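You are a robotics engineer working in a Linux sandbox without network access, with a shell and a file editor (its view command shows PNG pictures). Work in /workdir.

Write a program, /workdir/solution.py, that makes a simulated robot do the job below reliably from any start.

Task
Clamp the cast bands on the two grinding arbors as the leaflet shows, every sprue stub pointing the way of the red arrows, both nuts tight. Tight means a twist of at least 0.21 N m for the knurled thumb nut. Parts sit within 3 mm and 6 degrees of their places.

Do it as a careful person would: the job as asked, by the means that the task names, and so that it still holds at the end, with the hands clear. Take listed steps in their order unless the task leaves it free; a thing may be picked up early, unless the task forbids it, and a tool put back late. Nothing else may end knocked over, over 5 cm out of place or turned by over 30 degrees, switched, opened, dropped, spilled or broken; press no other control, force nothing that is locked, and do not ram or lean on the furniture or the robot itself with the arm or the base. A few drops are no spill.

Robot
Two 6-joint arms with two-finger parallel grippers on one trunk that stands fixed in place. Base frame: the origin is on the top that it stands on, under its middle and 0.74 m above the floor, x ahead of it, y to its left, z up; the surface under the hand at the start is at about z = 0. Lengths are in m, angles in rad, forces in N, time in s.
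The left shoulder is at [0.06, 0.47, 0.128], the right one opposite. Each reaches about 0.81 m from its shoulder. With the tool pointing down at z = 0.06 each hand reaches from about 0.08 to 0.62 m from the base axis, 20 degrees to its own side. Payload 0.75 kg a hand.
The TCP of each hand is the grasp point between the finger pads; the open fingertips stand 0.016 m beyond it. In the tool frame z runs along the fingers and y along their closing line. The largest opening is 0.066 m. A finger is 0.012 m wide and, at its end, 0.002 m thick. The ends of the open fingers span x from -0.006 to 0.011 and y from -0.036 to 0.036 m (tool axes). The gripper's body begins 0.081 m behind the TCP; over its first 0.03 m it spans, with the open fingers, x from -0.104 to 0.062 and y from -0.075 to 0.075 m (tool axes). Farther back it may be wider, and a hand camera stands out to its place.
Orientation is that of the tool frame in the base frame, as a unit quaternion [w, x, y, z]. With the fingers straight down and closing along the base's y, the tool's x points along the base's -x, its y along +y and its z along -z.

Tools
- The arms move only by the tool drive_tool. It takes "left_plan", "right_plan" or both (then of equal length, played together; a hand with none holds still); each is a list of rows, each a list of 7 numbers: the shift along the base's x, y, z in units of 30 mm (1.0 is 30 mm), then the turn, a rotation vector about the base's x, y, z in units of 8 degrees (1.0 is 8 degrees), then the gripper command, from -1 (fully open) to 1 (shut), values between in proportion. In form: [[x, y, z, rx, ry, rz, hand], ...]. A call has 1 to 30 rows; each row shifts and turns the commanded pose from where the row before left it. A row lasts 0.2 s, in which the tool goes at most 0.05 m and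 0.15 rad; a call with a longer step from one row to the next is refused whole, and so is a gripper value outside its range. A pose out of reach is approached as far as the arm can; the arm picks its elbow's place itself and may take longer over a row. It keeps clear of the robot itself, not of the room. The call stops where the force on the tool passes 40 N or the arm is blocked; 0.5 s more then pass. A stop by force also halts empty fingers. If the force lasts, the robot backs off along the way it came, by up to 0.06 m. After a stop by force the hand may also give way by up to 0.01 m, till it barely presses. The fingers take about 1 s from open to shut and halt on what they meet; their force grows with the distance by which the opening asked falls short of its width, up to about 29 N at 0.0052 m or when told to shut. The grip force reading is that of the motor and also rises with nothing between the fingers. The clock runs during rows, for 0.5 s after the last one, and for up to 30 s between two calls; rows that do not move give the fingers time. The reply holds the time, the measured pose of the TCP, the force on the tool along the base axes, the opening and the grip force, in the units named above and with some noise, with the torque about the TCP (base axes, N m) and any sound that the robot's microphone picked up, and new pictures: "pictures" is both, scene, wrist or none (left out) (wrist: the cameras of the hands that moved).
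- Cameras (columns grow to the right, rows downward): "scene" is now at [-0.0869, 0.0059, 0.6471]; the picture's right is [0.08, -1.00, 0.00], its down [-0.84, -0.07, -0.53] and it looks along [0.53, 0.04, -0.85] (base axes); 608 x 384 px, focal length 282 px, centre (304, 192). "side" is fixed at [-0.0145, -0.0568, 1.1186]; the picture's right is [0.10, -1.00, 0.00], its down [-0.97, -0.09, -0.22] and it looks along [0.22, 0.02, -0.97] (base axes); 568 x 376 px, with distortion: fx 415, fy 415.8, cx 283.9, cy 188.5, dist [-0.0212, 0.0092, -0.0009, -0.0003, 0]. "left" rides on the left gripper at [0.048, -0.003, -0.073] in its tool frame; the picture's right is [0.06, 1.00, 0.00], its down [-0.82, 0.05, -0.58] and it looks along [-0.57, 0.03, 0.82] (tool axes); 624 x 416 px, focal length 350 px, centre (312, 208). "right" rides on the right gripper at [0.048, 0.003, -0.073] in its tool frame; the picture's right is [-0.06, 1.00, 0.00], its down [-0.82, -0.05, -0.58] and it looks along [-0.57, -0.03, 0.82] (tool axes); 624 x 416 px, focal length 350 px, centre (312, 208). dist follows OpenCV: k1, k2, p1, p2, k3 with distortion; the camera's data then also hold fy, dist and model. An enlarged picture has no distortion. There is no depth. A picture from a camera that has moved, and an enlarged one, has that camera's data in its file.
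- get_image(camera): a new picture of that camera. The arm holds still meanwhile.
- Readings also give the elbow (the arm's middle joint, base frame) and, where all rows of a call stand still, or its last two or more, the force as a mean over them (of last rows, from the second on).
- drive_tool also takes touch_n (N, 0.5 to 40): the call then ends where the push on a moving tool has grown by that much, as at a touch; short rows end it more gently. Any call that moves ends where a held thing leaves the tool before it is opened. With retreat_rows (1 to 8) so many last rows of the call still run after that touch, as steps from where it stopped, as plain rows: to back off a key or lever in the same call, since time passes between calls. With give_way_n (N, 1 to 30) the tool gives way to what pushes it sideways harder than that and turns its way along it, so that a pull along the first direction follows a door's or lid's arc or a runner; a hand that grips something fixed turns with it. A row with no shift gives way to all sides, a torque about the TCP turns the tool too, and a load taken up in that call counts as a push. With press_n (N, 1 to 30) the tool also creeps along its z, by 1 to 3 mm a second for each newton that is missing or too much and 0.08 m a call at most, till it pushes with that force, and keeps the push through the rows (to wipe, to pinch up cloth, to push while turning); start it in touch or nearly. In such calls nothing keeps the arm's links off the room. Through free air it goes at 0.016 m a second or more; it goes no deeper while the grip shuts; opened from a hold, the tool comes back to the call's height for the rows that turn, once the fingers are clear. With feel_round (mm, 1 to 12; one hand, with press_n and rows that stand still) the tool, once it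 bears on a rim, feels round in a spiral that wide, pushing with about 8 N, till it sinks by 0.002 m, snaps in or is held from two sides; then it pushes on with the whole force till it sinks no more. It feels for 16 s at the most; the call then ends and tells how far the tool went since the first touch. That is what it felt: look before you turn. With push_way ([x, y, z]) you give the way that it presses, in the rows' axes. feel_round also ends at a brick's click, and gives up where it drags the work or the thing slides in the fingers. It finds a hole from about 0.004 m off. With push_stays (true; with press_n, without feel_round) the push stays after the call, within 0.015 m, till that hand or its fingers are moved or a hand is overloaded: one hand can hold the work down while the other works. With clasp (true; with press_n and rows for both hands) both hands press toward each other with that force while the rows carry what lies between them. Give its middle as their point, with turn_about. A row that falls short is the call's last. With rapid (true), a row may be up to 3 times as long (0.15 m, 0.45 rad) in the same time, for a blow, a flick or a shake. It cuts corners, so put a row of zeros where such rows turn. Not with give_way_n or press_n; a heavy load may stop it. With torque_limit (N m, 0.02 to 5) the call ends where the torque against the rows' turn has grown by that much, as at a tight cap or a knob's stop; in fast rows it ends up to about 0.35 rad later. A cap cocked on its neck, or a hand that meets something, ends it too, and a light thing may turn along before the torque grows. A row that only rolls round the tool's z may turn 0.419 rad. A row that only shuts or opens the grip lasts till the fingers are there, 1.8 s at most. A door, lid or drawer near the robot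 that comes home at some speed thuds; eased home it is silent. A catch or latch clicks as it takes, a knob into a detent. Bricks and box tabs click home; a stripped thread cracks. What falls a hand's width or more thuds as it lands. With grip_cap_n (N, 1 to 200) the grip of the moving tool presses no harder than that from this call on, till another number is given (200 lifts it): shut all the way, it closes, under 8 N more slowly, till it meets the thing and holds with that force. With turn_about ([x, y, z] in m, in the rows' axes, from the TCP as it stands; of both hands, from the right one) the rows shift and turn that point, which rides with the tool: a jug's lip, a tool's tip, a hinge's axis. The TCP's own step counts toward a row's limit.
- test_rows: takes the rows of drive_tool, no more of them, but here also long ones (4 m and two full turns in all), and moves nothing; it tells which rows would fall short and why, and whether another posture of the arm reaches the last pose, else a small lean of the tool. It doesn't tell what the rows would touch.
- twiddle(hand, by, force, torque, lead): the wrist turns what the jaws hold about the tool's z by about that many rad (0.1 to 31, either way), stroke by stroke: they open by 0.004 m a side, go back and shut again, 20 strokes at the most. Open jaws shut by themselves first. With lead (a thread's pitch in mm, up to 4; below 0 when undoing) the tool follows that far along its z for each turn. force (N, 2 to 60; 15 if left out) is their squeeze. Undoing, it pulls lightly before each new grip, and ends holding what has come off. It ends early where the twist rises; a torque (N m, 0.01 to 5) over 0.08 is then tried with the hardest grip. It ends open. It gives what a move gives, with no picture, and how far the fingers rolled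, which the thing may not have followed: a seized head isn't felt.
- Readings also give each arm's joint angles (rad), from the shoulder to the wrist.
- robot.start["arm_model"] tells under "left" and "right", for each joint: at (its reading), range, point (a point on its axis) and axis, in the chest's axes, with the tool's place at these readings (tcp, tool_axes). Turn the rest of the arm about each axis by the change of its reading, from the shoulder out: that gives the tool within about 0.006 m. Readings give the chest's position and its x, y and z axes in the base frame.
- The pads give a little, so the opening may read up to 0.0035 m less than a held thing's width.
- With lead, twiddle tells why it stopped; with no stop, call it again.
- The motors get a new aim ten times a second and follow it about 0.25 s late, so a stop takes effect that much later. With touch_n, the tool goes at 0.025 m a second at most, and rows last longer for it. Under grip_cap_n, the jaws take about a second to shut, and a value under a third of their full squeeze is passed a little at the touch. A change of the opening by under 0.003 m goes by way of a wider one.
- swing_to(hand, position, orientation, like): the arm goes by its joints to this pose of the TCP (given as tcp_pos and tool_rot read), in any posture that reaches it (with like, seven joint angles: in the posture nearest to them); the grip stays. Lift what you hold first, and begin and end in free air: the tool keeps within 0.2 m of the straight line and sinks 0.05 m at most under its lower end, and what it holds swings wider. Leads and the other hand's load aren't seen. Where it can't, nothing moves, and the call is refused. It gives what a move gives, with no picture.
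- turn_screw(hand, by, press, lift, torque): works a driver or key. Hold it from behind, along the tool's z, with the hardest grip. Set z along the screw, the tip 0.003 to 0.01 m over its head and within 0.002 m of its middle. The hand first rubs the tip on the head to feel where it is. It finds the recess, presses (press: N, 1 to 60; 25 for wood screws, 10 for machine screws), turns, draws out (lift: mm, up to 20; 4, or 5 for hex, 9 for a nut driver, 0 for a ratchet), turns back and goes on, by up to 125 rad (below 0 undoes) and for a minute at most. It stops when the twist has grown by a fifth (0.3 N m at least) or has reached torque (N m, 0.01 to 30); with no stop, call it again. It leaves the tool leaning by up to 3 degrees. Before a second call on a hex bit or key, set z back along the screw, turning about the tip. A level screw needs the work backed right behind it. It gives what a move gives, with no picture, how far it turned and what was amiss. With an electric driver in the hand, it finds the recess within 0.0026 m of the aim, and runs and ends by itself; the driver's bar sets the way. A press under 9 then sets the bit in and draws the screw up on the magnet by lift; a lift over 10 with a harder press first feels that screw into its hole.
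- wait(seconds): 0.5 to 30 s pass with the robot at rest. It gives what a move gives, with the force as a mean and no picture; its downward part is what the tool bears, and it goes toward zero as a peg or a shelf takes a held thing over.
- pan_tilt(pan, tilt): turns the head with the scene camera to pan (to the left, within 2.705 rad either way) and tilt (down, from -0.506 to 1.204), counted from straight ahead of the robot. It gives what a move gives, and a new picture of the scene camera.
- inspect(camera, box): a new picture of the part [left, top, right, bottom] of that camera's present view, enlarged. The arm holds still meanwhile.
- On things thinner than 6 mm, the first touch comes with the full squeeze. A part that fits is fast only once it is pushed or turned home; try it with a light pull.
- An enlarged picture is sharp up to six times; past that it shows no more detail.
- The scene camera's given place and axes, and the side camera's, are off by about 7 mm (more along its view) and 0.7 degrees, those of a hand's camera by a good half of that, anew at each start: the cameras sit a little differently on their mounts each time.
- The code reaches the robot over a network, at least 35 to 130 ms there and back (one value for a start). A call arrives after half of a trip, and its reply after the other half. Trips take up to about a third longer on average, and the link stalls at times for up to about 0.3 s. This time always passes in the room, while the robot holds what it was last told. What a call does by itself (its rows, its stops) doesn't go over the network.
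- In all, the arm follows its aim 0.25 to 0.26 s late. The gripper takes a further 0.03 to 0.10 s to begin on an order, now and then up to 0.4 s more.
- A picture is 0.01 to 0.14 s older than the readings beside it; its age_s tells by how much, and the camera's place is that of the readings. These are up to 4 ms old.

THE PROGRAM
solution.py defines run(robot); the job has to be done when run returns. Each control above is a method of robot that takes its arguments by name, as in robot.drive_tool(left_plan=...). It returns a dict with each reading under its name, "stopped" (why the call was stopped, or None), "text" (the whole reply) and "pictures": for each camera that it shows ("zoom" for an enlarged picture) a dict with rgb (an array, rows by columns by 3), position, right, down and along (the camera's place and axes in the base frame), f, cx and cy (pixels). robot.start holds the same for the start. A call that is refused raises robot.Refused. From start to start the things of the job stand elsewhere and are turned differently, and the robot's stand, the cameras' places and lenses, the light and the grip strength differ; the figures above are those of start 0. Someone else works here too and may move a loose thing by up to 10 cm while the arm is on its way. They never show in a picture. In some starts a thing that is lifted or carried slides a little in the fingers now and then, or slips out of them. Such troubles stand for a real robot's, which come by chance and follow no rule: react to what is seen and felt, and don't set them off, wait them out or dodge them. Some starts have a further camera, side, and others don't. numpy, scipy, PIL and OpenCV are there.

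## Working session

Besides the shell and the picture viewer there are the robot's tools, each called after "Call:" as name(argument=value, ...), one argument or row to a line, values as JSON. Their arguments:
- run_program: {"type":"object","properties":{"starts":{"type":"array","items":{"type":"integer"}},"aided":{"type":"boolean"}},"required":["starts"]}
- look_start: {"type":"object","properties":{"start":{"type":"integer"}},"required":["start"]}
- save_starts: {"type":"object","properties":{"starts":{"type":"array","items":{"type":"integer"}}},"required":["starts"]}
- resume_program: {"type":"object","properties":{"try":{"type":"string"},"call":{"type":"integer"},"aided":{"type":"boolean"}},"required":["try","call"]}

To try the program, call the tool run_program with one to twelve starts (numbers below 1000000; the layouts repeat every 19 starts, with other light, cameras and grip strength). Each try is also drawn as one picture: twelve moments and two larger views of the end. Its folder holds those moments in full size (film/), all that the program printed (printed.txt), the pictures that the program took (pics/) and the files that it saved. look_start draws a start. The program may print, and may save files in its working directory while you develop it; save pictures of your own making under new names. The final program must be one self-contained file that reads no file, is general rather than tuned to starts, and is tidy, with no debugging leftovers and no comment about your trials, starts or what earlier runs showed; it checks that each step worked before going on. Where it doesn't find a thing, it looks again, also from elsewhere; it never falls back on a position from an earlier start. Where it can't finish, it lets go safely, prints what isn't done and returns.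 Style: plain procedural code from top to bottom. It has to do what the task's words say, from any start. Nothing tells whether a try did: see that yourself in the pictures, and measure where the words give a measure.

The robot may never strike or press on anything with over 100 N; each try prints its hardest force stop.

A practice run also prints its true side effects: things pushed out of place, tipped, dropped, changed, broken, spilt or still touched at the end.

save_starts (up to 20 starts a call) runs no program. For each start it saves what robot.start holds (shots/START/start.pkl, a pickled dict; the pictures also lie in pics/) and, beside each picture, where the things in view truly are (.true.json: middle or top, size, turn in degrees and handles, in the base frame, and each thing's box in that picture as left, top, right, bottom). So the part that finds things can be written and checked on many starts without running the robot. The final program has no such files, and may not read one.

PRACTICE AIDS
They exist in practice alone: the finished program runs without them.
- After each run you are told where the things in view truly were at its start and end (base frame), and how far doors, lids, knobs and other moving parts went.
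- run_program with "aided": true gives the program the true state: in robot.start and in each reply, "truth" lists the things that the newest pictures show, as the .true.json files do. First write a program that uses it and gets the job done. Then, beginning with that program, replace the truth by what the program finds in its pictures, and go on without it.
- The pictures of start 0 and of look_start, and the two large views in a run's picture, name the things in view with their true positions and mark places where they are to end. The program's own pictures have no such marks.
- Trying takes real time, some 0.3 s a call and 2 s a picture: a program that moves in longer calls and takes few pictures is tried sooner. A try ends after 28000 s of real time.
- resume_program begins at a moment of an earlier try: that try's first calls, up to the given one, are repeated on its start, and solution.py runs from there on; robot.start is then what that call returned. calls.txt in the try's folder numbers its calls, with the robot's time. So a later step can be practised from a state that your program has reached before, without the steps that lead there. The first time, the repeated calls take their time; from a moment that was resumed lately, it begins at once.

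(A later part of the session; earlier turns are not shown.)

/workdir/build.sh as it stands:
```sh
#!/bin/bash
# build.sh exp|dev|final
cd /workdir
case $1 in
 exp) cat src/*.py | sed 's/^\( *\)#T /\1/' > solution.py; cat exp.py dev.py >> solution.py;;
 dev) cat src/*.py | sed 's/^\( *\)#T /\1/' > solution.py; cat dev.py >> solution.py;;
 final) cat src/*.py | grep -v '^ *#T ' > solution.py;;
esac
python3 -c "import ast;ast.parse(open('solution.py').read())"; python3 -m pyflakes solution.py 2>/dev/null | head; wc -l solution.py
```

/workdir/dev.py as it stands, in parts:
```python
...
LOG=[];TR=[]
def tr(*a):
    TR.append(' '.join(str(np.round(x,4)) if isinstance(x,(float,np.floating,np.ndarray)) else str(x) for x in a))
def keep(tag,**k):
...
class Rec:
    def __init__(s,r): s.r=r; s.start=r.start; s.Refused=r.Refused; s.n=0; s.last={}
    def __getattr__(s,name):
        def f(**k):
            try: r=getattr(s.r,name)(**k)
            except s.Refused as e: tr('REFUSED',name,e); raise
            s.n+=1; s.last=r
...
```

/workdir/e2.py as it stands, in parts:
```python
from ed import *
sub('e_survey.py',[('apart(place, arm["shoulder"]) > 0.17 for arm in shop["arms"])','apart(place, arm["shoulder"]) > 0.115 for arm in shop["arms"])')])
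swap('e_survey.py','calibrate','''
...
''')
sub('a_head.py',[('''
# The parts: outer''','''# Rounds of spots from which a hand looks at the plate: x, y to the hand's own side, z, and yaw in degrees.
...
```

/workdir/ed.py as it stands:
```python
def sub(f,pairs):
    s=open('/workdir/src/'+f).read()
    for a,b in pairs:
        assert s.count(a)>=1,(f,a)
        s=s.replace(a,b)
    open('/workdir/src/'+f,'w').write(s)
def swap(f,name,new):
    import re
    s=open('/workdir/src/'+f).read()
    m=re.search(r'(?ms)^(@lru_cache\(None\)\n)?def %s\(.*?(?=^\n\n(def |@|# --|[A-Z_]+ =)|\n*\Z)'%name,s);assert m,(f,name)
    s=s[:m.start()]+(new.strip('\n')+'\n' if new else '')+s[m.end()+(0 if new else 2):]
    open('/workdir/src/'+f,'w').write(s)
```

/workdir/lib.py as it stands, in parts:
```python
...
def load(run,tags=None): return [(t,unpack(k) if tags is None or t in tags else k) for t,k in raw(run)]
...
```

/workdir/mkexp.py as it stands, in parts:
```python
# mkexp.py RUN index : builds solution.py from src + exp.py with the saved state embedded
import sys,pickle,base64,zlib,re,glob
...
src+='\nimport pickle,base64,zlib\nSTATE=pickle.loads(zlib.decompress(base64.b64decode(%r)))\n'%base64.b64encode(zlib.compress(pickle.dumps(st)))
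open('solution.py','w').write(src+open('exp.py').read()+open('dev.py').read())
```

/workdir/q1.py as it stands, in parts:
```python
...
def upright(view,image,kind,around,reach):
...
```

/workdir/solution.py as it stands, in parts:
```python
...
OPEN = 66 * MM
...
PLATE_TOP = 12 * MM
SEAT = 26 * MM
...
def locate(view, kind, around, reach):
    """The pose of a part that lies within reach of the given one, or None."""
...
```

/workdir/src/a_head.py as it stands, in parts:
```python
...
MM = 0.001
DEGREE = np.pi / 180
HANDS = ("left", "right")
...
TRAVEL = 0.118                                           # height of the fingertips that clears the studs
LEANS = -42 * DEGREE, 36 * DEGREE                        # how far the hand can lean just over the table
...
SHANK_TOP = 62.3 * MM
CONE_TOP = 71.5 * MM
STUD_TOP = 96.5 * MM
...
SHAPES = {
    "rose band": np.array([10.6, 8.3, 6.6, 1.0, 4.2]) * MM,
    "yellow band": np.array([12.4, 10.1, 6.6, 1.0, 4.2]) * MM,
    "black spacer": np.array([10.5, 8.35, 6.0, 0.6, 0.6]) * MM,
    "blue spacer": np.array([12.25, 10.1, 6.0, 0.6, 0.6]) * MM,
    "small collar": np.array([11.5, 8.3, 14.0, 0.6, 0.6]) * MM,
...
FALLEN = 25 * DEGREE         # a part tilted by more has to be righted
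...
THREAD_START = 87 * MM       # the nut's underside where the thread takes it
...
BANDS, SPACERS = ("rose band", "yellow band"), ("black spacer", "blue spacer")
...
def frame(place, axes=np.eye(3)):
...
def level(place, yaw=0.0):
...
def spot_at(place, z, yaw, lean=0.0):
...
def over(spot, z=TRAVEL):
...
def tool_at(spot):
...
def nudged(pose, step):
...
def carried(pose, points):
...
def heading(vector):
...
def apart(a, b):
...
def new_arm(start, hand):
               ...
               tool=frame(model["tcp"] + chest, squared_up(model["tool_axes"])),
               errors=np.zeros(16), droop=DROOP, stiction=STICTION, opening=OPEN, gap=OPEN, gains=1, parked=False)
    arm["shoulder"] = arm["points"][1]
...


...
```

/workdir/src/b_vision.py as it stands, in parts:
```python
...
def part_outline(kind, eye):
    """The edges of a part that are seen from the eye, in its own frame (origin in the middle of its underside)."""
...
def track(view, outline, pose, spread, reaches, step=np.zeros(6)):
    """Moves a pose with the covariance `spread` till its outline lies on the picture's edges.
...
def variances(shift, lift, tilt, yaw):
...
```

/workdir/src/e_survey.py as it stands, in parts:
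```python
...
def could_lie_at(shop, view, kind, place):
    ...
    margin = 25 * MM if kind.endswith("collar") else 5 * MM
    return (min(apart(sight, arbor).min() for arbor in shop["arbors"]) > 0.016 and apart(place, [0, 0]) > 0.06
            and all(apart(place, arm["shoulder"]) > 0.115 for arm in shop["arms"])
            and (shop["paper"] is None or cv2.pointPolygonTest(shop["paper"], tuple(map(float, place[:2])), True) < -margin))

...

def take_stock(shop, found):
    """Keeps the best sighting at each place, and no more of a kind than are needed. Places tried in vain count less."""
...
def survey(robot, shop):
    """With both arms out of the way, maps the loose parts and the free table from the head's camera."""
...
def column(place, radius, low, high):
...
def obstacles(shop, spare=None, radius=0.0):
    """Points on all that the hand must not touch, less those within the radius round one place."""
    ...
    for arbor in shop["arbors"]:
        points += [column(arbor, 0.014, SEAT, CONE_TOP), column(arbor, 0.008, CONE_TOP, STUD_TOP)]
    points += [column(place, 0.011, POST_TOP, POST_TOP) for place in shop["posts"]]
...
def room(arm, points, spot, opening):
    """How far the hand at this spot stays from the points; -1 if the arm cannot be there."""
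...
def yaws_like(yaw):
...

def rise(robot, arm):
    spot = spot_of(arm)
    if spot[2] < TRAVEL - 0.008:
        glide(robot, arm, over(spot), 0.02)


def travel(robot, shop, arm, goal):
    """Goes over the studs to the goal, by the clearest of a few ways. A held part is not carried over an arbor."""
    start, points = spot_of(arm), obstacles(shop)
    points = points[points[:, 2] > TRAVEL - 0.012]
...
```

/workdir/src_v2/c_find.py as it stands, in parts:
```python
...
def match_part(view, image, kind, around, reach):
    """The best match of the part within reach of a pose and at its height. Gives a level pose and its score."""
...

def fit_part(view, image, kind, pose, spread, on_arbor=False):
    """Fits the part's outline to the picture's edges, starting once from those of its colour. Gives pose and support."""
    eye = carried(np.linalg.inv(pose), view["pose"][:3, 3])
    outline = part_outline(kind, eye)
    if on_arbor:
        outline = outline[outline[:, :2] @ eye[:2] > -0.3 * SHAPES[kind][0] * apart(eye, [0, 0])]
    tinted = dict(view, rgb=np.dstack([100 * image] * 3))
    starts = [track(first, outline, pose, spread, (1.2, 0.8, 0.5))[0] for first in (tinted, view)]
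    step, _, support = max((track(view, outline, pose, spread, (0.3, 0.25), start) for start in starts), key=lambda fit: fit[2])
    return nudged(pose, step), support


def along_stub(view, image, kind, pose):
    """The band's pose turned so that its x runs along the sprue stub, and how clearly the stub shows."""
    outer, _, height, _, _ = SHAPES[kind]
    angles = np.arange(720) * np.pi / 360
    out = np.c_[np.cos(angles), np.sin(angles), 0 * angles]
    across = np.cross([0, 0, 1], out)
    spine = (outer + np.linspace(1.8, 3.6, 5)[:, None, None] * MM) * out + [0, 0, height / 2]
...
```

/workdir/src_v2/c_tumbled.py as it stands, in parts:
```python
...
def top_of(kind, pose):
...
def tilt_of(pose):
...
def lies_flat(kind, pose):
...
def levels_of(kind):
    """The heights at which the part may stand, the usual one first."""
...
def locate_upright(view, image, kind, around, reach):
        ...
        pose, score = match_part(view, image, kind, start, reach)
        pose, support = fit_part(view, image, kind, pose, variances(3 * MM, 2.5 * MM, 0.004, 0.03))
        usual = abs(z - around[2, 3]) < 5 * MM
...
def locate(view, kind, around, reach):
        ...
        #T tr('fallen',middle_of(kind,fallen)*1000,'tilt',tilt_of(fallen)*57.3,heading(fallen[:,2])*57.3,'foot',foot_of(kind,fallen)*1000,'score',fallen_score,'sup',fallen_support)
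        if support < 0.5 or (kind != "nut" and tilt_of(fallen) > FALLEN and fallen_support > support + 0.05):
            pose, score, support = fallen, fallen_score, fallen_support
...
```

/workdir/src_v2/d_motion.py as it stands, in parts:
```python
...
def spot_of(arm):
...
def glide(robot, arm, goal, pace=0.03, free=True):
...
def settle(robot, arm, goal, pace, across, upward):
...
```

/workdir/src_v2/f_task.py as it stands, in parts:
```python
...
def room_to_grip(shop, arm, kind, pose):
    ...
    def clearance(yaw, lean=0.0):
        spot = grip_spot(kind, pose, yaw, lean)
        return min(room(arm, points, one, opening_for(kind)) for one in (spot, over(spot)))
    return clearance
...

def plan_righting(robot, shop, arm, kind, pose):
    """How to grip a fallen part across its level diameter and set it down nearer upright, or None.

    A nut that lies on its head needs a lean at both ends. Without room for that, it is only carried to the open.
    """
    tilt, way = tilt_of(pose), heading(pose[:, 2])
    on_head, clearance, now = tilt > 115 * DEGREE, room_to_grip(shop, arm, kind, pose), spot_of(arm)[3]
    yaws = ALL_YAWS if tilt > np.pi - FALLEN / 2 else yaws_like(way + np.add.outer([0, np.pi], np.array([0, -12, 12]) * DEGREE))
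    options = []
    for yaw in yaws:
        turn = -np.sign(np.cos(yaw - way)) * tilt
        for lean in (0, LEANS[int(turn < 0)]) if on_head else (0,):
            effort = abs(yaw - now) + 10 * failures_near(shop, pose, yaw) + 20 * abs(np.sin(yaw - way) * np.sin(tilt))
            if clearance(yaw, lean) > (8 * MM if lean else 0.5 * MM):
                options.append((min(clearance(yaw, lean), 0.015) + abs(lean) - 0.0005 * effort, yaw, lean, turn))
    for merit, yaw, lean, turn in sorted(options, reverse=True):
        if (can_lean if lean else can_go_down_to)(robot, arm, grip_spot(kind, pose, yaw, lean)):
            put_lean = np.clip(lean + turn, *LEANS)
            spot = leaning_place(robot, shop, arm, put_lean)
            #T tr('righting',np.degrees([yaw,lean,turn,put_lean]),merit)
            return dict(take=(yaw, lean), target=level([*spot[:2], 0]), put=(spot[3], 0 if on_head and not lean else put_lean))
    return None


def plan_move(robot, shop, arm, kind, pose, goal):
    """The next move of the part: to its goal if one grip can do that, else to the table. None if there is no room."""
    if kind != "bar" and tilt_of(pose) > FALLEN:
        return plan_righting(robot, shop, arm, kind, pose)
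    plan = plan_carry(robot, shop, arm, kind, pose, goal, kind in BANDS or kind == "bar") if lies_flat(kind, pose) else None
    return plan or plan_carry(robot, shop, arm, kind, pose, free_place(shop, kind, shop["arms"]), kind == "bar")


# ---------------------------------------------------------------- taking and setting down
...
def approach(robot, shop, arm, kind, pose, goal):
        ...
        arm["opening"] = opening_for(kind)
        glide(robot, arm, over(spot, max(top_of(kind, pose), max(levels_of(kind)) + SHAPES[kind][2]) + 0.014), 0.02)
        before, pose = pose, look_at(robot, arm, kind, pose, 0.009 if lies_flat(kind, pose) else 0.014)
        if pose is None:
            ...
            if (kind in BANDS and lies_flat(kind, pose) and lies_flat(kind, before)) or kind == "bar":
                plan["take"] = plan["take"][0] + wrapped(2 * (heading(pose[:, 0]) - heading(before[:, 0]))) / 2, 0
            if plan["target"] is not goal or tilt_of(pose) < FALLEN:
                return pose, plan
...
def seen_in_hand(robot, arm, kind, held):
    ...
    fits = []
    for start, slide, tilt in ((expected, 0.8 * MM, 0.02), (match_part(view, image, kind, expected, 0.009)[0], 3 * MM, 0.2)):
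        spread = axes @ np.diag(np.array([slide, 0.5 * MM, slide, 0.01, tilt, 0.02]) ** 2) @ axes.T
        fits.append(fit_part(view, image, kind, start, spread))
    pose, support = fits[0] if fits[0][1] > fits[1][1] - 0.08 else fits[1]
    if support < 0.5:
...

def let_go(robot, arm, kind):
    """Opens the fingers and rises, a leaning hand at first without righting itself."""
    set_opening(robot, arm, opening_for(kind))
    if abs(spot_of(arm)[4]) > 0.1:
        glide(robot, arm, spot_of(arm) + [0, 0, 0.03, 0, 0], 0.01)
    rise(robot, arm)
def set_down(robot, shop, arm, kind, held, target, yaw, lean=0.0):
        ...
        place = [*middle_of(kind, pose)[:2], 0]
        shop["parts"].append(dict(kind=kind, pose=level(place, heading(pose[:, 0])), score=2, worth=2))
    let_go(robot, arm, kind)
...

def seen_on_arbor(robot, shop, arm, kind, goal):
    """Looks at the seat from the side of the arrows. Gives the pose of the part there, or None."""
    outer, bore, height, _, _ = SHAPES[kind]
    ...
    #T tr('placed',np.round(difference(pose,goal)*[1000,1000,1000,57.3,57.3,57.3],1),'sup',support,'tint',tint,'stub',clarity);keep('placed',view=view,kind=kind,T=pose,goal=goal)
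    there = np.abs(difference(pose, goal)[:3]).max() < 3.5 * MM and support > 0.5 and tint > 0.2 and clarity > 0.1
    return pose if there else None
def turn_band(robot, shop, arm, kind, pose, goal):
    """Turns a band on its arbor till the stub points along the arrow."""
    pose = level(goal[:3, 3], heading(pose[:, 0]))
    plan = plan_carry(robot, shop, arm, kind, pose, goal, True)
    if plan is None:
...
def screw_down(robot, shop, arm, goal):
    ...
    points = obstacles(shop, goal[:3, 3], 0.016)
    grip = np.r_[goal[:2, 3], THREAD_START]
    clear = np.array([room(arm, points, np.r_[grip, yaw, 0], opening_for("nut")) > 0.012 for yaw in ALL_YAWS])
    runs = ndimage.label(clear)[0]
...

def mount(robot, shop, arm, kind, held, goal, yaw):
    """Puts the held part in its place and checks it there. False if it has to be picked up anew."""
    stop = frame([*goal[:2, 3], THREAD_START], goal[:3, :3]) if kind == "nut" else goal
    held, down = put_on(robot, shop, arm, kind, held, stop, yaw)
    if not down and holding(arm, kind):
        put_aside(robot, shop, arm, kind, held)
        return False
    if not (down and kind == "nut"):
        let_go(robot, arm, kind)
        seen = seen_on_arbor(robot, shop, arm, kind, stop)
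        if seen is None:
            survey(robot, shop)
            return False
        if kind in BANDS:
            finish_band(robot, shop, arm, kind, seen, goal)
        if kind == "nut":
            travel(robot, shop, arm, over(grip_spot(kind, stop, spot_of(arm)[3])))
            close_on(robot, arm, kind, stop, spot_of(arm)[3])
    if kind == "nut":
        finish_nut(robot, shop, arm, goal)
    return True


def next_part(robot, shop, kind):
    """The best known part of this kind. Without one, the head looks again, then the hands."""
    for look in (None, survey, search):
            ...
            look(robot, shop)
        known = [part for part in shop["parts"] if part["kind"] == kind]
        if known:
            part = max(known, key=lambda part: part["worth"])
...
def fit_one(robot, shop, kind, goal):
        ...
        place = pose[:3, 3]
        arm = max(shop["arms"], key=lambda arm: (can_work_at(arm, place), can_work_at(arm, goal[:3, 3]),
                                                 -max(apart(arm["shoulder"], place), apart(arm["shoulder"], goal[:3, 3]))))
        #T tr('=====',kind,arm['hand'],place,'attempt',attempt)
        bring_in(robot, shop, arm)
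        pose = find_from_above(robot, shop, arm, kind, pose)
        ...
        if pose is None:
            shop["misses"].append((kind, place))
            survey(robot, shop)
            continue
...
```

```bash
cd /workdir && cat > e3.py <<'E'
from ed import *
sub('e_survey.py',[('and apart(place, [0, 0]) > 0.06\n','and apart(place, [0, 0]) > 0.06 and place[0] > -0.08\n')])
swap('e_survey.py','take_stock','''
def misses_near(shop, kind, place, hands=HANDS):
    return sum(other == kind and hand in hands and apart(place, where) < 0.012 for other, where, hand in shop["misses"])


def take_stock(shop, found):
    """Keeps the best sighting at each place, and no more of a kind than are needed. Places tried in vain count less."""
    shop["parts"] = []
    for part in found:
        part["misses"] = misses_near(shop, part["kind"], part["pose"][:3, 3])
        part["worth"] = part["score"] * 0.6 ** part["misses"]
    for part in sorted(found, key=lambda part: -part["worth"]):
        kind, place = part["kind"], part["pose"][:3, 3]
        if (part["misses"] < 4 and sum(other["kind"] == kind for other in shop["parts"]) < shop["needed"].count(kind)
                and all(apart(place, other["pose"][:3, 3]) > 0.018 for other in shop["parts"])):
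            shop["parts"].append(part)
    #T tr('stock',*['%s(%d,%d)%.2f'%(p['kind'][:5],*(p['pose'][:2,3]*1000),p['score']) for p in sorted(shop['parts'],key=lambda p:p['kind'])])
''')
swap('c_find.py','fit_part','''
def fit_part(view, image, kind, pose, spread, on_arbor=False):
    """Fits the part's outline to the picture's edges, starting once from those of its colour. Gives pose and support."""
    eye = carried(np.linalg.inv(pose), view["pose"][:3, 3])
    outline = part_outline(kind, eye)
    if on_arbor:
        outline = outline[outline[:, :2] @ eye[:2] > -0.3 * SHAPES[kind][0] * apart(eye, [0, 0])]
    tinted = dict(view, rgb=np.dstack([100 * image] * 3))
    starts = [track(first, outline, pose, spread, (1.2, 0.8, 0.5))[0] for first in (tinted, view)]
    step, _, support = max((track(view, outline, pose, spread, (0.3, 0.25), start) for start in starts), key=lambda fit: fit[2])
    return nudged(pose, step), support


def fit_freely(view, image, kind, pose, spread):
    """As fit_part, but the bar, whose colour tells little of that, is also tried at other places along its length."""
    shifts = np.arange(-12, 13, 2) * MM if kind == "bar" else [0]
    return max((fit_part(view, image, kind, pose @ level([x, 0, 0]), spread) for x in shifts), key=lambda fit: fit[1])
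''')
sub('c_tumbled.py',[('pose, support = fit_part(view, image, kind, pose, variances(3 * MM','pose, support = fit_freely(view, image, kind, pose, variances(3 * MM'),
('''if support < 0.5 or (kind != "nut" and tilt_of(fallen) > FALLEN and fallen_support > support + 0.05):''',
'''tilted = tilt_of(fallen) > (3 * DEGREE if kind == "bar" else FALLEN)
        if support < 0.5 or (kind != "nut" and tilted and fallen_support > support + 0.05):''')])
swap('f_task.py','plan_righting','''
def plan_righting(robot, shop, arm, kind, pose):
    """How to grip a fallen part across its level diameter and set it down in the open, nearer upright, or None.

    The hand leans to take a nut that lies on its head, and where there is no room for it upright.
    """
    tilt, way = tilt_of(pose), heading(pose[:, 2])
    on_head, clearance, now = tilt > 115 * DEGREE, room_to_grip(shop, arm, kind, pose), spot_of(arm)[3]
    yaws = ALL_YAWS if np.sin(tilt) < 0.25 else yaws_like(way + np.add.outer([0, np.pi], np.array([0, -12, 12]) * DEGREE))
    options = []
    for yaw in yaws:
        turn = -np.sign(np.cos(yaw - way)) * tilt if tilt > FALLEN else 0
        on_stub = kind in BANDS and lies_flat(kind, pose) and abs(np.sin(yaw - heading(pose[:, 0]))) > 0.8
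        effort = abs(yaw - now) + 10 * failures_near(shop, pose, yaw) + 20 * abs(np.sin(yaw - way) * np.sin(tilt))
        for lean in () if on_stub else (0, *LEANS, *np.array([-24, -12, 12, 24]) * DEGREE):
            turning_over = on_head and lean == LEANS[int(turn < 0)]
            merit = min(clearance(yaw, lean), 0.012) + turning_over - 0.02 * abs(lean) - 0.0005 * effort
            if clearance(yaw, lean) > 0.5 * MM + 8 * MM * abs(lean):
                options.append((merit, yaw, lean, lean if on_head and not turning_over else np.clip(lean + turn, *LEANS)))
    for merit, yaw, lean, put_lean in sorted(options, reverse=True):
        if (can_lean if lean else can_go_down_to)(robot, arm, grip_spot(kind, pose, yaw, lean)):
            spot = leaning_place(robot, shop, arm, put_lean)
            #T tr('righting',np.degrees([yaw,lean,put_lean]),merit,clearance(yaw,lean))
            return dict(take=(yaw, lean), target=level([*spot[:2], 0]), put=(spot[3], put_lean))
    return None
''')
swap('f_task.py','plan_move','''
def plan_move(robot, shop, arm, kind, pose, goal):
    """The next move of the part: to its goal if one grip can do that, else to the table. None if there is no room."""
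    plan = plan_carry(robot, shop, arm, kind, pose, goal, kind in BANDS or kind == "bar") if lies_flat(kind, pose) else None
    if plan is None and (kind == "bar" or tilt_of(pose) < FALLEN):
        plan = plan_carry(robot, shop, arm, kind, pose, free_place(shop, kind, shop["arms"]), kind == "bar")
    return plan_righting(robot, shop, arm, kind, pose) if plan is None and kind != "bar" else plan
''')
sub('f_task.py',[('''        glide(robot, arm, over(spot, max(top_of(kind, pose), max(levels_of(kind)) + SHAPES[kind][2]) + 0.014), 0.02)
''','''        if spot[4]:
            glide(robot, arm, over(spot, TRAVEL - MM))
        glide(robot, arm, over(spot, max(top_of(kind, pose), max(levels_of(kind)) + SHAPES[kind][2]) + 0.014), 0.02)
'''),
('''heading(before[:, 0]))) / 2, 0
''','''heading(before[:, 0]))) / 2, plan["take"][1]
'''),
('''return min(room(arm, points, one, opening_for(kind)) for one in (spot, over(spot)))''',
'''return min(room(arm, points, one, opening_for(kind)) for one in (spot, over(spot, 0.06), over(spot)))'''),
('''    for start, slide, tilt in ((expected, 0.8 * MM, 0.02), (match_part(view, image, kind, expected, 0.009)[0], 3 * MM, 0.2)):
        spread = axes @ np.diag(np.array([slide, 0.5 * MM, slide, 0.01, tilt, 0.02]) ** 2) @ axes.T
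        fits.append(fit_part(view, image, kind, start, spread))
''','''    matched = expected if kind == "bar" else match_part(view, image, kind, expected, 0.009)[0]
    for fit, start, slide, tilt in ((fit_part, expected, 0.8 * MM, 0.02), (fit_freely, matched, 3 * MM, 0.2)):
        spread = axes @ np.diag(np.array([slide, 0.5 * MM, slide, 0.01, tilt, 0.02]) ** 2) @ axes.T
        fits.append(fit(view, image, kind, start, spread))
'''),
('score=2, worth=2))','score=2, worth=2, misses=0))'),
('''        known = [part for part in shop["parts"] if part["kind"] == kind]
''','''        known = [part for part in shop["parts"] if part["kind"] == kind and (look is search or not part["misses"])]
'''),
('''"""The best known part of this kind. Without one, the head looks again, then the hands."""''','''"""The best known part of this kind. Without one at an untried place, the head looks again, then the hands."""'''),
('''        arm = max(shop["arms"], key=lambda arm: (can_work_at(arm, place), can_work_at(arm, goal[:3, 3]),
                                                 -max(apart(arm["shoulder"], place), apart(arm["shoulder"], goal[:3, 3]))))
''','''        arm = max(shop["arms"], key=lambda arm: (
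            can_work_at(arm, place), -misses_near(shop, kind, place, [arm["hand"]]), can_work_at(arm, goal[:3, 3]),
            -max(apart(arm["shoulder"], place), apart(arm["shoulder"], goal[:3, 3]))))
'''),
('''            shop["misses"].append((kind, place))
''','''            shop["misses"].append((kind, place, arm["hand"]))
'''),
('''    grip = np.r_[goal[:2, 3], THREAD_START]
''','''    grip = np.r_[as_felt(arm, goal)[:2, 3], THREAD_START]
'''),
('''    pose = level(goal[:3, 3], heading(pose[:, 0]))
    plan = plan_carry(robot, shop, arm, kind, pose, goal, True)''','''    goal = as_felt(arm, goal)
    pose = level(goal[:3, 3], heading(pose[:, 0]))
    plan = plan_carry(robot, shop, arm, kind, pose, goal, True)'''),
])
sub('a_head.py',[('gains=1, parked=False)','gains=1, parked=False,\n               offsets=[])')])
swap('f_task.py','put_on','''
def as_felt(arm, goal):
    """The goal, shifted as far as the arbors have been pushing this hand aside."""
    return nudged(goal, np.r_[sum(arm["offsets"], np.zeros(2)) / (len(arm["offsets"]) + 1), np.zeros(4)])


def lower(robot, arm, kind, held, aim, yaw):
    """Lowers the held part from over the studs to the aim, giving way to what guides it. False if it sticks."""
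    if kind in ("bar", "nut"):
        settle(robot, arm, spot_for(held, aim, yaw, STUD_TOP + 0.006), 0.004, 1.5 * MM, 2 * MM)
        settle(robot, arm, spot_for(held, aim, yaw, STUD_TOP + 0.002), 0.003, 0.8 * MM, 1.5 * MM)
        stages = [(STUD_TOP - 0.005, 0.002), (aim[2, 3] + 0.001, 0.003)]
    else:
        stages = [(CONE_TOP + 0.002, 0.006), (max(SHANK_TOP - 0.007, aim[2, 3] + 0.002), 0.004), (aim[2, 3] + 0.002, 0.006)]
    for z, pace in stages:
        for again in (False, True):
            if not holding(arm, kind):
                return False
            left = glide(robot, arm, spot_for(held, aim, yaw, z), pace, free=False)
            if z - left[2] < CONE_TOP - 0.003 and kind not in ("bar", "nut"):
                aim = nudged(aim, np.r_[-left[:2] * min(1, max(0, 1 - MM / np.linalg.norm(left[:2]))), np.zeros(4)])
            if left[2] < -(3 * MM if again or z - left[2] > STUD_TOP - 0.002 else 0.01):
                return False
            if left[2] > -1.8 * MM and abs(left[3]) < DEGREE:
                break
    return holding(arm, kind)


def put_on(robot, shop, arm, kind, held, goal, yaw):
    """Puts the held part over its arbor, or the bar over both. Gives its pose in the hand and whether it got down."""
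    points = obstacles(shop)
    square = level(goal[:3, 3], heading(shop["plate"][:, 0]))
    beside = [spot_at(carried(square, [x, 0, 0]), TRAVEL, yaw) for x in (-0.035, 0.035)]
    travel(robot, shop, arm, max(beside, key=lambda spot: min(0.015, room(arm, points, spot, 0.03)) - 0.01 * apart(spot, spot_of(arm))))
    for x, y in PROBES if kind in ("bar", "nut") else PROBES[:3]:
        if not holding(arm, kind):
            break
        held = seen_in_hand(robot, arm, kind, held)
        hanging = tool_at([0, 0, 0, yaw, 0]) @ held
        if tilt_of(hanging) > (4 if kind == "bar" else 8) * DEGREE:
            break
        if kind in BANDS or kind == "bar":
            period = 2 * np.pi if kind in BANDS else np.pi
            yaw += (heading(goal[:, 0]) - heading(hanging[:, 0]) + period / 2) % period - period / 2
        aim = nudged(as_felt(arm, goal), np.array([x, y, 0, 0, 0, 0]))
        settle(robot, arm, spot_for(held, aim, yaw, STUD_TOP + 0.012), 0.015, 2 * MM, 4 * MM)
        if lower(robot, arm, kind, held, aim, yaw):
            if kind not in ("bar", "nut"):
                arm["offsets"].append((spot_of(arm) - spot_for(held, goal, yaw, 0))[:2])
                #T tr('offset',arm['offsets'][-1]*1000)
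            return held, True
        #T tr('JAM' if holding(arm,kind) else 'LOST')
        if holding(arm, kind):
            glide(robot, arm, over(spot_of(arm), spot_for(held, aim, yaw, STUD_TOP + 0.012)[2]), 0.008, free=False)
    return held, False
''')
sub('a_head.py',[('''TIGHT = ''','''PROBES = np.array([[0, 0], [0, 0], [-1.3, 0], [1.3, 0], [0, 1.3], [0, -1.3]]) * MM  # offsets tried when a part sticks
TIGHT = ''')])
sub('f_task.py',[('''def seen_on_arbor(robot, shop, arm, kind, goal):
    """Looks at the seat from the side of the arrows. Gives the pose of the part there, or None."""''','''def seen_on_arbor(robot, shop, arm, kind, goal, sure=0.5):
    """Looks at the seat from the side of the arrows. Gives the pose of the part there, or None."""'''),
('''.max() < 3.5 * MM and support > 0.5 and''','''.max() < 4 * MM and support > sure and'''),
])
swap('f_task.py','mount','''
def mount(robot, shop, arm, kind, held, goal, yaw):
    """Puts the held part in its place and checks it there. False if it has to be picked up anew."""
    stop = frame([*goal[:2, 3], THREAD_START], goal[:3, :3]) if kind == "nut" else goal
    held, down = put_on(robot, shop, arm, kind, held, stop, yaw)
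    if not down and holding(arm, kind):
        put_aside(robot, shop, arm, kind, held)
        return False
    if not (down and kind == "nut"):
        over_it = apart(spot_of(arm), goal[:3, 3]) < 0.02
        let_go(robot, arm, kind)
        seen = seen_on_arbor(robot, shop, arm, kind, stop, 0.5 if down or kind in ("bar", "nut") else 0.75) if over_it else None
        if seen is None:
            survey(robot, shop)
            return False
        if kind in BANDS:
            finish_band(robot, shop, arm, kind, seen, goal)
        if kind == "nut":
            travel(robot, shop, arm, over(grip_spot(kind, stop, spot_of(arm)[3])))
            close_on(robot, arm, kind, as_felt(arm, stop), spot_of(arm)[3])
    if kind == "nut":
        finish_nut(robot, shop, arm, goal)
    return True
''')
swap('e_survey.py','rise','''
def rise(robot, arm):
    """Goes straight up to the height for travel. A leaning hand rights itself only there."""
    spot = spot_of(arm)
    if abs(spot[4]) > 0.1:
        glide(robot, arm, over(spot, max(spot[2], TRAVEL - MM)), 0.02)
    if spot[2] < TRAVEL - 0.008 or abs(spot[4]) > 0.1:
        glide(robot, arm, over(spot), 0.02)
''')
swap('f_task.py','let_go','''
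def let_go(robot, arm, kind):
    set_opening(robot, arm, opening_for(kind))
    rise(robot, arm)
''')
E
python3 e3.py && grep -n "def over" -A2 src/a_head.py && grep -n "travel(" src/*.py
```

```text
111:def over(spot, z=TRAVEL):
112-    return spot_at(spot, z, spot[3], spot[4] if z < TRAVEL else 0)
113-
src/e_survey.py:8:            travel(robot, shop, arm, spot)
src/e_survey.py:176:def travel(robot, shop, arm, goal):
src/e_survey.py:220:                travel(robot, shop, arm, spot_at(place, TRAVEL, yaw))
src/e_survey.py:237:                travel(robot, shop, arm, spot)
src/f_task.py:158:        travel(robot, shop, arm, spot_at(pose[:, 3], TRAVEL, yaw))
src/f_task.py:178:            travel(robot, shop, arm, over(spot))
src/f_task.py:233:    travel(robot, shop, arm, over(spot))
src/f_task.py:275:    travel(robot, shop, arm, over(spot))
src/f_task.py:327:    travel(robot, shop, arm, max(beside, key=lambda spot: min(0.015, room(arm, points, spot, 0.03)) - 0.01 * apart(spot, spot_of(arm))))
src/f_task.py:356:    travel(robot, shop, arm, spot_at(place, TRAVEL, spot_of(arm)[3] if kind == "bar" else facing))
src/f_task.py:379:    travel(robot, shop, arm, over(grip_spot(kind, pose, yaws[0])))
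src/f_task.py:472:            travel(robot, shop, arm, over(grip_spot(kind, stop, spot_of(arm)[3])))
```

```bash
cd /workdir && python3 - <<'E'
from ed import *
sub('e_survey.py',[('column(arbor, 0.014, SEAT, CONE_TOP)','column(arbor, 0.014, PLATE_TOP, CONE_TOP)')])
s=open('dev.py').read()
s=s.replace("def tr(*a):\n","NOW=['',0]\ndef tr(*a):\n    if a and isinstance(a[0],str) and a[0]=='=====': NOW[:]=a[1],a[-1]\n")
s=s.replace("s.n=0; s.last={}","s.n=0; s.last={}; s.count=None; s.armed=False; s.rng=np.random.default_rng(int(r.start['left_tcp_pos'][0]*1e4)+SEED)")
s=s.replace("            try: r=getattr(s.r,name)(**k)\n","            try: r=s.drive(k) if name=='drive_tool' and STRESS else getattr(s.r,name)(**k)\n")
s=s.replace("    def __getattr__(s,name):","""    def drive(s,k):
        h='left' if 'left_plan' in k else 'right';plan=k[h+'_plan']
        if plan[0][6]<1: s.count=None;s.armed=False
        elif not s.armed and sum(r[2] for r in plan)>0.3 and s.last.get(h+'_finger_gap',0)>0.017:
            s.armed=True;p=STRESS*(0.4 if NOW[1]>0 else 2 if NOW[0] in('nut','bar','small collar','large collar') else 1)
            s.count=int(s.rng.integers(*ROWS)) if s.rng.random()<p else None
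        if s.count is None or s.count>len(plan):
            if s.count is not None: s.count-=len(plan)
            return s.r.drive_tool(**k)
        r=s.r.drive_tool(**{h+'_plan':plan[:s.count]});s.count=None
        g=1-2*(r[h+'_finger_gap']+0.01)/OPEN
        s.r.drive_tool(**{h+'_plan':[[0]*6+[g]]*3});r=s.r.drive_tool(**{h+'_plan':[[0]*6+[1]]*3})
        tr('DROPPED',NOW[0],np.round(np.array(r[h+'_tcp_pos'])*1000));print('drop',NOW[0],np.round(np.array(r[h+'_tcp_pos'])*1000))
        return dict(r,stopped='test drop')
    def __getattr__(s,name):""")
open('dev.py','w').write(s)
s=open('build.sh').read()
s=s.replace("cat exp.py dev.py >> solution.py;;","echo 'STRESS=SEED=0' >> solution.py; cat exp.py dev.py >> solution.py;;").replace("cat dev.py >> solution.py;;","echo \"STRESS=${2:-0};SEED=${3:-0};ROWS=(${4:-7},${5:-36})\" >> solution.py; cat dev.py >> solution.py;;")
open('build.sh','w').write(s)
s=open('mkexp.py').read().replace("open('exp.py').read()+","'STRESS=SEED=0\\n'+open('exp.py').read()+");open('mkexp.py','w').write(s)
E
./build.sh dev 0.25 1; cat > r1.py <<'E'
from lib import *
L=load('019_start17',['locate','held'])
for t,k in L:
    if t=='locate' and k['kind']=='bar':
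        T=locate(k['view'],'bar',k['around'],k['reach']);print(T[:3,3],k['T'][:3,3])
E
time python3 r1.py
```

```text
1760 solution.py
[ 0.3508 -0.065   0.0132] [ 0.3508 -0.0649  0.0133]
[ 0.3499 -0.0648  0.0124] [ 0.3498 -0.0563  0.0123]
[ 0.162  -0.0476  0.0013] [ 0.162  -0.0475  0.0015]
[ 0.1611 -0.0472  0.001 ] [ 0.161  -0.0471  0.001 ]
real	0m2.380s
user	0m2.397s
sys	0m0.140s
```

Call:
run_program(
  starts=[8,16,19,20,21,23,25,26],
)

```text
start 8: the program ran to its end; ended at 702 s after 415 calls; force stops 0; side effects: none; picture: runs/020_start8/film.png
truly, at the start (base frame, m): cast rose gold band middle [0.298, 0.232, 0.024], turned -51.0 degrees; blue spacer middle [0.295, 0.179, 0.024], turned 156.0 degrees; cast rose gold band middle [0.294, 0.126, 0.024], turned 103.0 degrees; small clamp collar middle [0.356, 0.233, 0.028], turned -26.0 degrees; cast yellow gold band middle [0.357, 0.179, 0.024], turned 27.0 degrees; black spacer middle [0.355, 0.123, 0.024], turned -180.0 degrees; cast yellow gold band middle [0.244, -0.134, 0.024], turned 44.0 degrees; black spacer middle [0.211, -0.18, 0.024], turned -9.0 degrees; cast yellow gold band middle [0.177, -0.226, 0.024], turned -162.0 degrees; blue spacer middle [0.292, -0.171, 0.024], turned -85.0 degrees; cast rose gold band middle [0.258, -0.217, 0.024], turned -138.0 degrees; large clamp collar middle [0.227, -0.26, 0.028], turned 69.0 degrees; orange bridge bar middle [0.304, 0.005, 0.018], turned -94.0 degrees; knurled thumb nut middle [0.171, 0.304, 0.008], turned 155.0 degrees; knurled thumb nut middle [0.028, -0.102, 0.008], turned 11.0 degrees; wooden rest middle [0.304, 0.005, 0.007], turned -94.0 degrees
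truly, at the end (base frame, m): cast rose gold band middle [0.179, 0.108, 0.009], turned 175.0 degrees; blue spacer middle [0.282, 0.06, 0.003], turned 152.0 degrees; cast rose gold band middle [0.216, 0.057, 0.029], turned -180.0 degrees; small clamp collar middle [0.353, 0.235, 0.028], turned -26.0 degrees; cast yellow gold band middle [0.216, -0.027, 0.029], turned -180.0 degrees; black spacer middle [0.352, 0.125, 0.024], turned -180.0 degrees; cast yellow gold band middle [0.244, -0.134, 0.024], turned 44.0 degrees; black spacer middle [0.218, 0.057, 0.036], turned -40.0 degrees; cast yellow gold band middle [0.177, -0.226, 0.024], turned -162.0 degrees; blue spacer middle [0.219, -0.026, 0.064], turned -84.0 degrees; cast rose gold band middle [0.258, -0.217, 0.024], turned -138.0 degrees; large clamp collar middle [0.227, -0.26, 0.028], turned 69.0 degrees; orange bridge bar middle [0.304, 0.005, 0.018], turned -94.0 degrees; knurled thumb nut middle [0.171, 0.304, 0.008], turned 155.0 degrees; knurled thumb nut middle [0.028, -0.102, 0.008], turned 11.0 degrees; left ring board middle [0.323, 0.18, 0.012], turned -91.0 degrees
drop rose band [281. 156. 141.]
drop blue spacer [224. -28. 123.]
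drop blue spacer [273.  40. 142.]
Stopped: no blue spacer was found. Not done: blue spacer, rose band, yellow band, black spacer, blue spacer, rose band, yellow band, small collar, large collar, bar, nut, nut.

start 16: the program ran to its end; ended at 1196 s after 764 calls; force stops 0; side effects: none; picture: runs/020_start16/film.png
truly, at the start (base frame, m): cast rose gold band middle [0.043, 0.214, 0.024], turned -37.0 degrees; blue spacer middle [0.054, 0.162, 0.024], turned 170.0 degrees; cast rose gold band middle [0.066, 0.11, 0.024], turned 117.0 degrees; small clamp collar middle [0.1, 0.229, 0.028], turned -12.0 degrees; cast yellow gold band middle [0.114, 0.177, 0.024], turned 41.0 degrees; black spacer middle [0.126, 0.122, 0.024], turned -166.0 degrees; cast yellow gold band middle [0.121, -0.216, 0.024], turned 90.0 degrees; black spacer middle [0.13, -0.272, 0.024], turned 37.0 degrees; cast yellow gold band middle [0.138, -0.328, 0.024], turned -116.0 degrees; blue spacer middle [0.18, -0.208, 0.024], turned -39.0 degrees; cast rose gold band middle [0.189, -0.264, 0.024], turned -92.0 degrees; large clamp collar middle [0.198, -0.316, 0.028], turned 115.0 degrees; orange bridge bar middle [0.286, 0.053, 0.018], turned -92.0 degrees; knurled thumb nut middle [0.244, 0.284, 0.008], turned -12.0 degrees; knurled thumb nut middle [0.244, -0.1, 0.008], turned -82.0 degrees; wooden rest middle [0.286, 0.053, 0.007], turned -92.0 degrees
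truly, at the end (base frame, m): cast rose gold band middle [0.166, 0.007, 0.029], turned -180.0 degrees; blue spacer middle [0.168, -0.077, 0.048], turned -146.0 degrees; cast rose gold band middle [0.166, 0.007, 0.053], turned -180.0 degrees; small clamp collar middle [0.168, 0.007, 0.063], turned -8.0 degrees; cast yellow gold band middle [0.166, -0.077, 0.029], turned 180.0 degrees; black spacer middle [0.168, 0.006, 0.047], turned -172.0 degrees; cast yellow gold band middle [0.166, -0.077, 0.054], turned -180.0 degrees; black spacer middle [0.168, 0.007, 0.035], turned 75.0 degrees; cast yellow gold band middle [0.166, -0.077, 0.041], turned -179.0 degrees; blue spacer middle [0.168, -0.077, 0.035], turned 0.0 degrees; cast rose gold band middle [0.166, 0.007, 0.041], turned -179.0 degrees; large clamp collar middle [0.168, -0.077, 0.064], turned -154.0 degrees; orange bridge bar middle [0.167, -0.035, 0.075], turned -90.0 degrees; knurled thumb nut middle [0.168, 0.007, 0.086], turned 32.0 degrees; knurled thumb nut middle [0.231, -0.073, 0.008], turned -84.0 degrees; right ring board middle [0.159, -0.268, 0.012], turned -80.0 degrees
drop black spacer [177.  11. 127.]
drop large collar [ 200. -316.  136.]
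drop nut [231. -71. 134.]
nut tightened to 0.33 N m
Stopped: no nut was found. Not done: nut.

start 19: the simulator could not run this start; take another

start 20: the simulator could not run this start; take another

start 21: the program ran to its end; ended at 1136 s after 697 calls; force stops 0; side effects: none; picture: runs/020_start21/film.png
truly, at the start (base frame, m): cast rose gold band middle [0.21, 0.319, 0.024], turned -39.0 degrees; blue spacer middle [0.219, 0.266, 0.024], turned 168.0 degrees; cast rose gold band middle [0.229, 0.214, 0.024], turned 115.0 degrees; small clamp collar middle [0.267, 0.332, 0.028], turned -14.0 degrees; cast yellow gold band middle [0.279, 0.279, 0.024], turned 39.0 degrees; black spacer middle [0.289, 0.224, 0.024], turned -168.0 degrees; cast yellow gold band middle [0.181, -0.117, 0.024], turned 66.0 degrees; black spacer middle [0.166, -0.173, 0.024], turned 13.0 degrees; cast yellow gold band middle [0.151, -0.227, 0.024], turned -140.0 degrees; blue spacer middle [0.238, -0.134, 0.024], turned -63.0 degrees; cast rose gold band middle [0.224, -0.189, 0.024], turned -116.0 degrees; large clamp collar middle [0.211, -0.241, 0.028], turned 91.0 degrees; orange bridge bar middle [0.37, 0.033, 0.018], turned -63.0 degrees; knurled thumb nut middle [0.323, -0.141, 0.008], turned 83.0 degrees; knurled thumb nut middle [0.399, -0.11, 0.008], turned -93.0 degrees; left ring board middle [0.248, 0.272, 0.012], turned -79.0 degrees
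truly, at the end (base frame, m): cast rose gold band middle [0.266, 0.107, 0.054], turned -179.0 degrees; blue spacer middle [0.268, 0.023, 0.035], turned 156.0 degrees; cast rose gold band middle [0.266, 0.107, 0.042], turned 179.0 degrees; small clamp collar middle [0.268, 0.107, 0.064], turned -12.0 degrees; cast yellow gold band middle [0.266, 0.023, 0.041], turned 179.0 degrees; black spacer middle [0.268, 0.107, 0.035], turned -139.0 degrees; cast yellow gold band middle [0.266, 0.023, 0.054], turned -178.0 degrees; black spacer middle [0.268, 0.107, 0.048], turned 4.0 degrees; cast yellow gold band middle [0.266, 0.023, 0.029], turned -180.0 degrees; blue spacer middle [0.268, 0.023, 0.048], turned -9.0 degrees; cast rose gold band middle [0.266, 0.107, 0.029], turned -179.0 degrees; large clamp collar middle [0.268, 0.023, 0.064], turned 91.0 degrees; orange bridge bar middle [0.268, 0.065, 0.075], turned -89.0 degrees; knurled thumb nut middle [0.268, 0.107, 0.087], turned -81.0 degrees; knurled thumb nut middle [0.268, 0.023, 0.087], turned -86.0 degrees; left ring board middle [0.247, 0.272, 0.012], turned -78.0 degrees
drop rose band [229. 234. 136.]
drop rose band [226. 205. 137.]
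drop blue spacer [272.  23. 117.]
drop bar [265.  60. 107.]
nut tightened to 0.31 N m
drop nut [268.  25. 125.]
nut tightened to 0.35 N m

start 23: the simulator could not run this start; take another

start 25: the program ran to its end; ended at 2232 s after 1269 calls; force stops 0; side effects: none; picture: runs/020_start25/film.png
truly, at the start (base frame, m): cast rose gold band middle [0.24, 0.285, 0.024], turned -48.0 degrees; blue spacer middle [0.241, 0.231, 0.024], turned 159.0 degrees; cast rose gold band middle [0.242, 0.178, 0.024], turned 106.0 degrees; small clamp collar middle [0.299, 0.288, 0.028], turned -23.0 degrees; cast yellow gold band middle [0.303, 0.234, 0.024], turned 30.0 degrees; black spacer middle [0.303, 0.178, 0.024], turned -177.0 degrees; cast yellow gold band middle [0.133, -0.111, 0.024], turned 101.0 degrees; black spacer middle [0.153, -0.164, 0.024], turned 48.0 degrees; cast yellow gold band middle [0.171, -0.218, 0.024], turned -105.0 degrees; blue spacer middle [0.189, -0.092, 0.024], turned -28.0 degrees; cast rose gold band middle [0.209, -0.145, 0.024], turned -81.0 degrees; large clamp collar middle [0.228, -0.194, 0.028], turned 126.0 degrees; orange bridge bar middle [0.368, -0.082, 0.018], turned -88.0 degrees; knurled thumb nut middle [0.173, 0.272, 0.008], turned 141.0 degrees; knurled thumb nut middle [0.322, -0.206, 0.008], turned -105.0 degrees; wooden rest middle [0.368, -0.082, 0.007], turned -88.0 degrees
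truly, at the end (base frame, m): cast rose gold band middle [0.266, 0.057, 0.029], turned -180.0 degrees; blue spacer middle [0.268, -0.027, 0.035], turned 128.0 degrees; cast rose gold band middle [0.266, 0.057, 0.042], turned -177.0 degrees; small clamp collar middle [0.297, 0.288, 0.028], turned -24.0 degrees; cast yellow gold band middle [0.266, -0.027, 0.029], turned -180.0 degrees; black spacer middle [0.268, 0.057, 0.035], turned -173.0 degrees; cast yellow gold band middle [0.266, -0.027, 0.042], turned -179.0 degrees; black spacer middle [0.268, 0.057, 0.048], turned 2.0 degrees; cast yellow gold band middle [0.201, -0.062, 0.012], turned -35.0 degrees; blue spacer middle [0.268, -0.027, 0.048], turned -3.0 degrees; cast rose gold band middle [0.266, 0.057, 0.054], turned 180.0 degrees; large clamp collar middle [0.228, -0.195, 0.028], turned 126.0 degrees; orange bridge bar middle [0.368, -0.082, 0.018], turned -88.0 degrees; knurled thumb nut middle [0.173, 0.272, 0.008], turned 141.0 degrees; knurled thumb nut middle [0.322, -0.206, 0.008], turned -105.0 degrees; left ring board middle [0.268, 0.234, 0.012], turned -89.0 degrees
drop black spacer [268.  57. 100.]
drop rose band [245. 173. 102.]
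drop black spacer [167.  13.  36.]
drop blue spacer [269. -25.  68.]
drop yellow band [221. -59. 137.]
Stopped: no yellow band was found. Not done: yellow band, small collar, large collar, bar, nut, nut.

start 26: the program ran to its end; ended at 1258 s after 833 calls; force stops 0; side effects: none; picture: runs/020_start26/film.png
truly, at the start (base frame, m): cast rose gold band middle [0.156, 0.189, 0.024], turned -60.0 degrees; blue spacer middle [0.145, 0.137, 0.024], turned 147.0 degrees; cast rose gold band middle [0.135, 0.085, 0.024], turned 94.0 degrees; small clamp collar middle [0.213, 0.18, 0.028], turned -35.0 degrees; cast yellow gold band middle [0.206, 0.127, 0.024], turned 18.0 degrees; black spacer middle [0.194, 0.072, 0.024], turned 171.0 degrees; cast yellow gold band middle [0.28, -0.25, 0.024], turned 111.0 degrees; black spacer middle [0.308, -0.299, 0.024], turned 58.0 degrees; cast yellow gold band middle [0.336, -0.349, 0.024], turned -95.0 degrees; blue spacer middle [0.332, -0.221, 0.024], turned -18.0 degrees; cast rose gold band middle [0.361, -0.271, 0.024], turned -71.0 degrees; large clamp collar middle [0.388, -0.316, 0.028], turned 136.0 degrees; orange bridge bar middle [0.396, -0.054, 0.018], turned -96.0 degrees; knurled thumb nut middle [0.322, -0.036, 0.008], turned -157.0 degrees; knurled thumb nut middle [0.368, 0.08, 0.008], turned -127.0 degrees; right ring board middle [0.334, -0.284, 0.012], turned -59.0 degrees
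truly, at the end (base frame, m): cast rose gold band middle [0.266, 0.007, 0.029], turned 180.0 degrees; blue spacer middle [0.268, -0.077, 0.048], turned 47.0 degrees; cast rose gold band middle [0.266, 0.007, 0.053], turned -179.0 degrees; small clamp collar middle [0.268, 0.007, 0.063], turned -34.0 degrees; cast yellow gold band middle [0.266, -0.077, 0.054], turned -180.0 degrees; black spacer middle [0.268, 0.007, 0.047], turned 172.0 degrees; cast yellow gold band middle [0.266, -0.077, 0.041], turned 180.0 degrees; black spacer middle [0.268, 0.007, 0.035], turned 58.0 degrees; cast yellow gold band middle [0.266, -0.077, 0.029], turned -180.0 degrees; blue spacer middle [0.268, -0.077, 0.035], turned -7.0 degrees; cast rose gold band middle [0.266, 0.007, 0.041], turned 180.0 degrees; large clamp collar middle [0.268, -0.077, 0.064], turned 137.0 degrees; orange bridge bar middle [0.267, -0.035, 0.075], turned -90.0 degrees; knurled thumb nut middle [0.322, -0.036, 0.008], turned -157.0 degrees; knurled thumb nut middle [0.268, 0.007, 0.086], turned -95.0 degrees; right ring board middle [0.334, -0.285, 0.012], turned -59.0 degrees
drop yellow band [177. -40. 131.]
drop yellow band [277. -79.  92.]
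drop blue spacer [147. 133.  83.]
drop small collar [269.   4.  85.]
drop bar [402. -54.  98.]
nut tightened to 0.35 N m
Stopped: no nut was found. Not done: nut.
```

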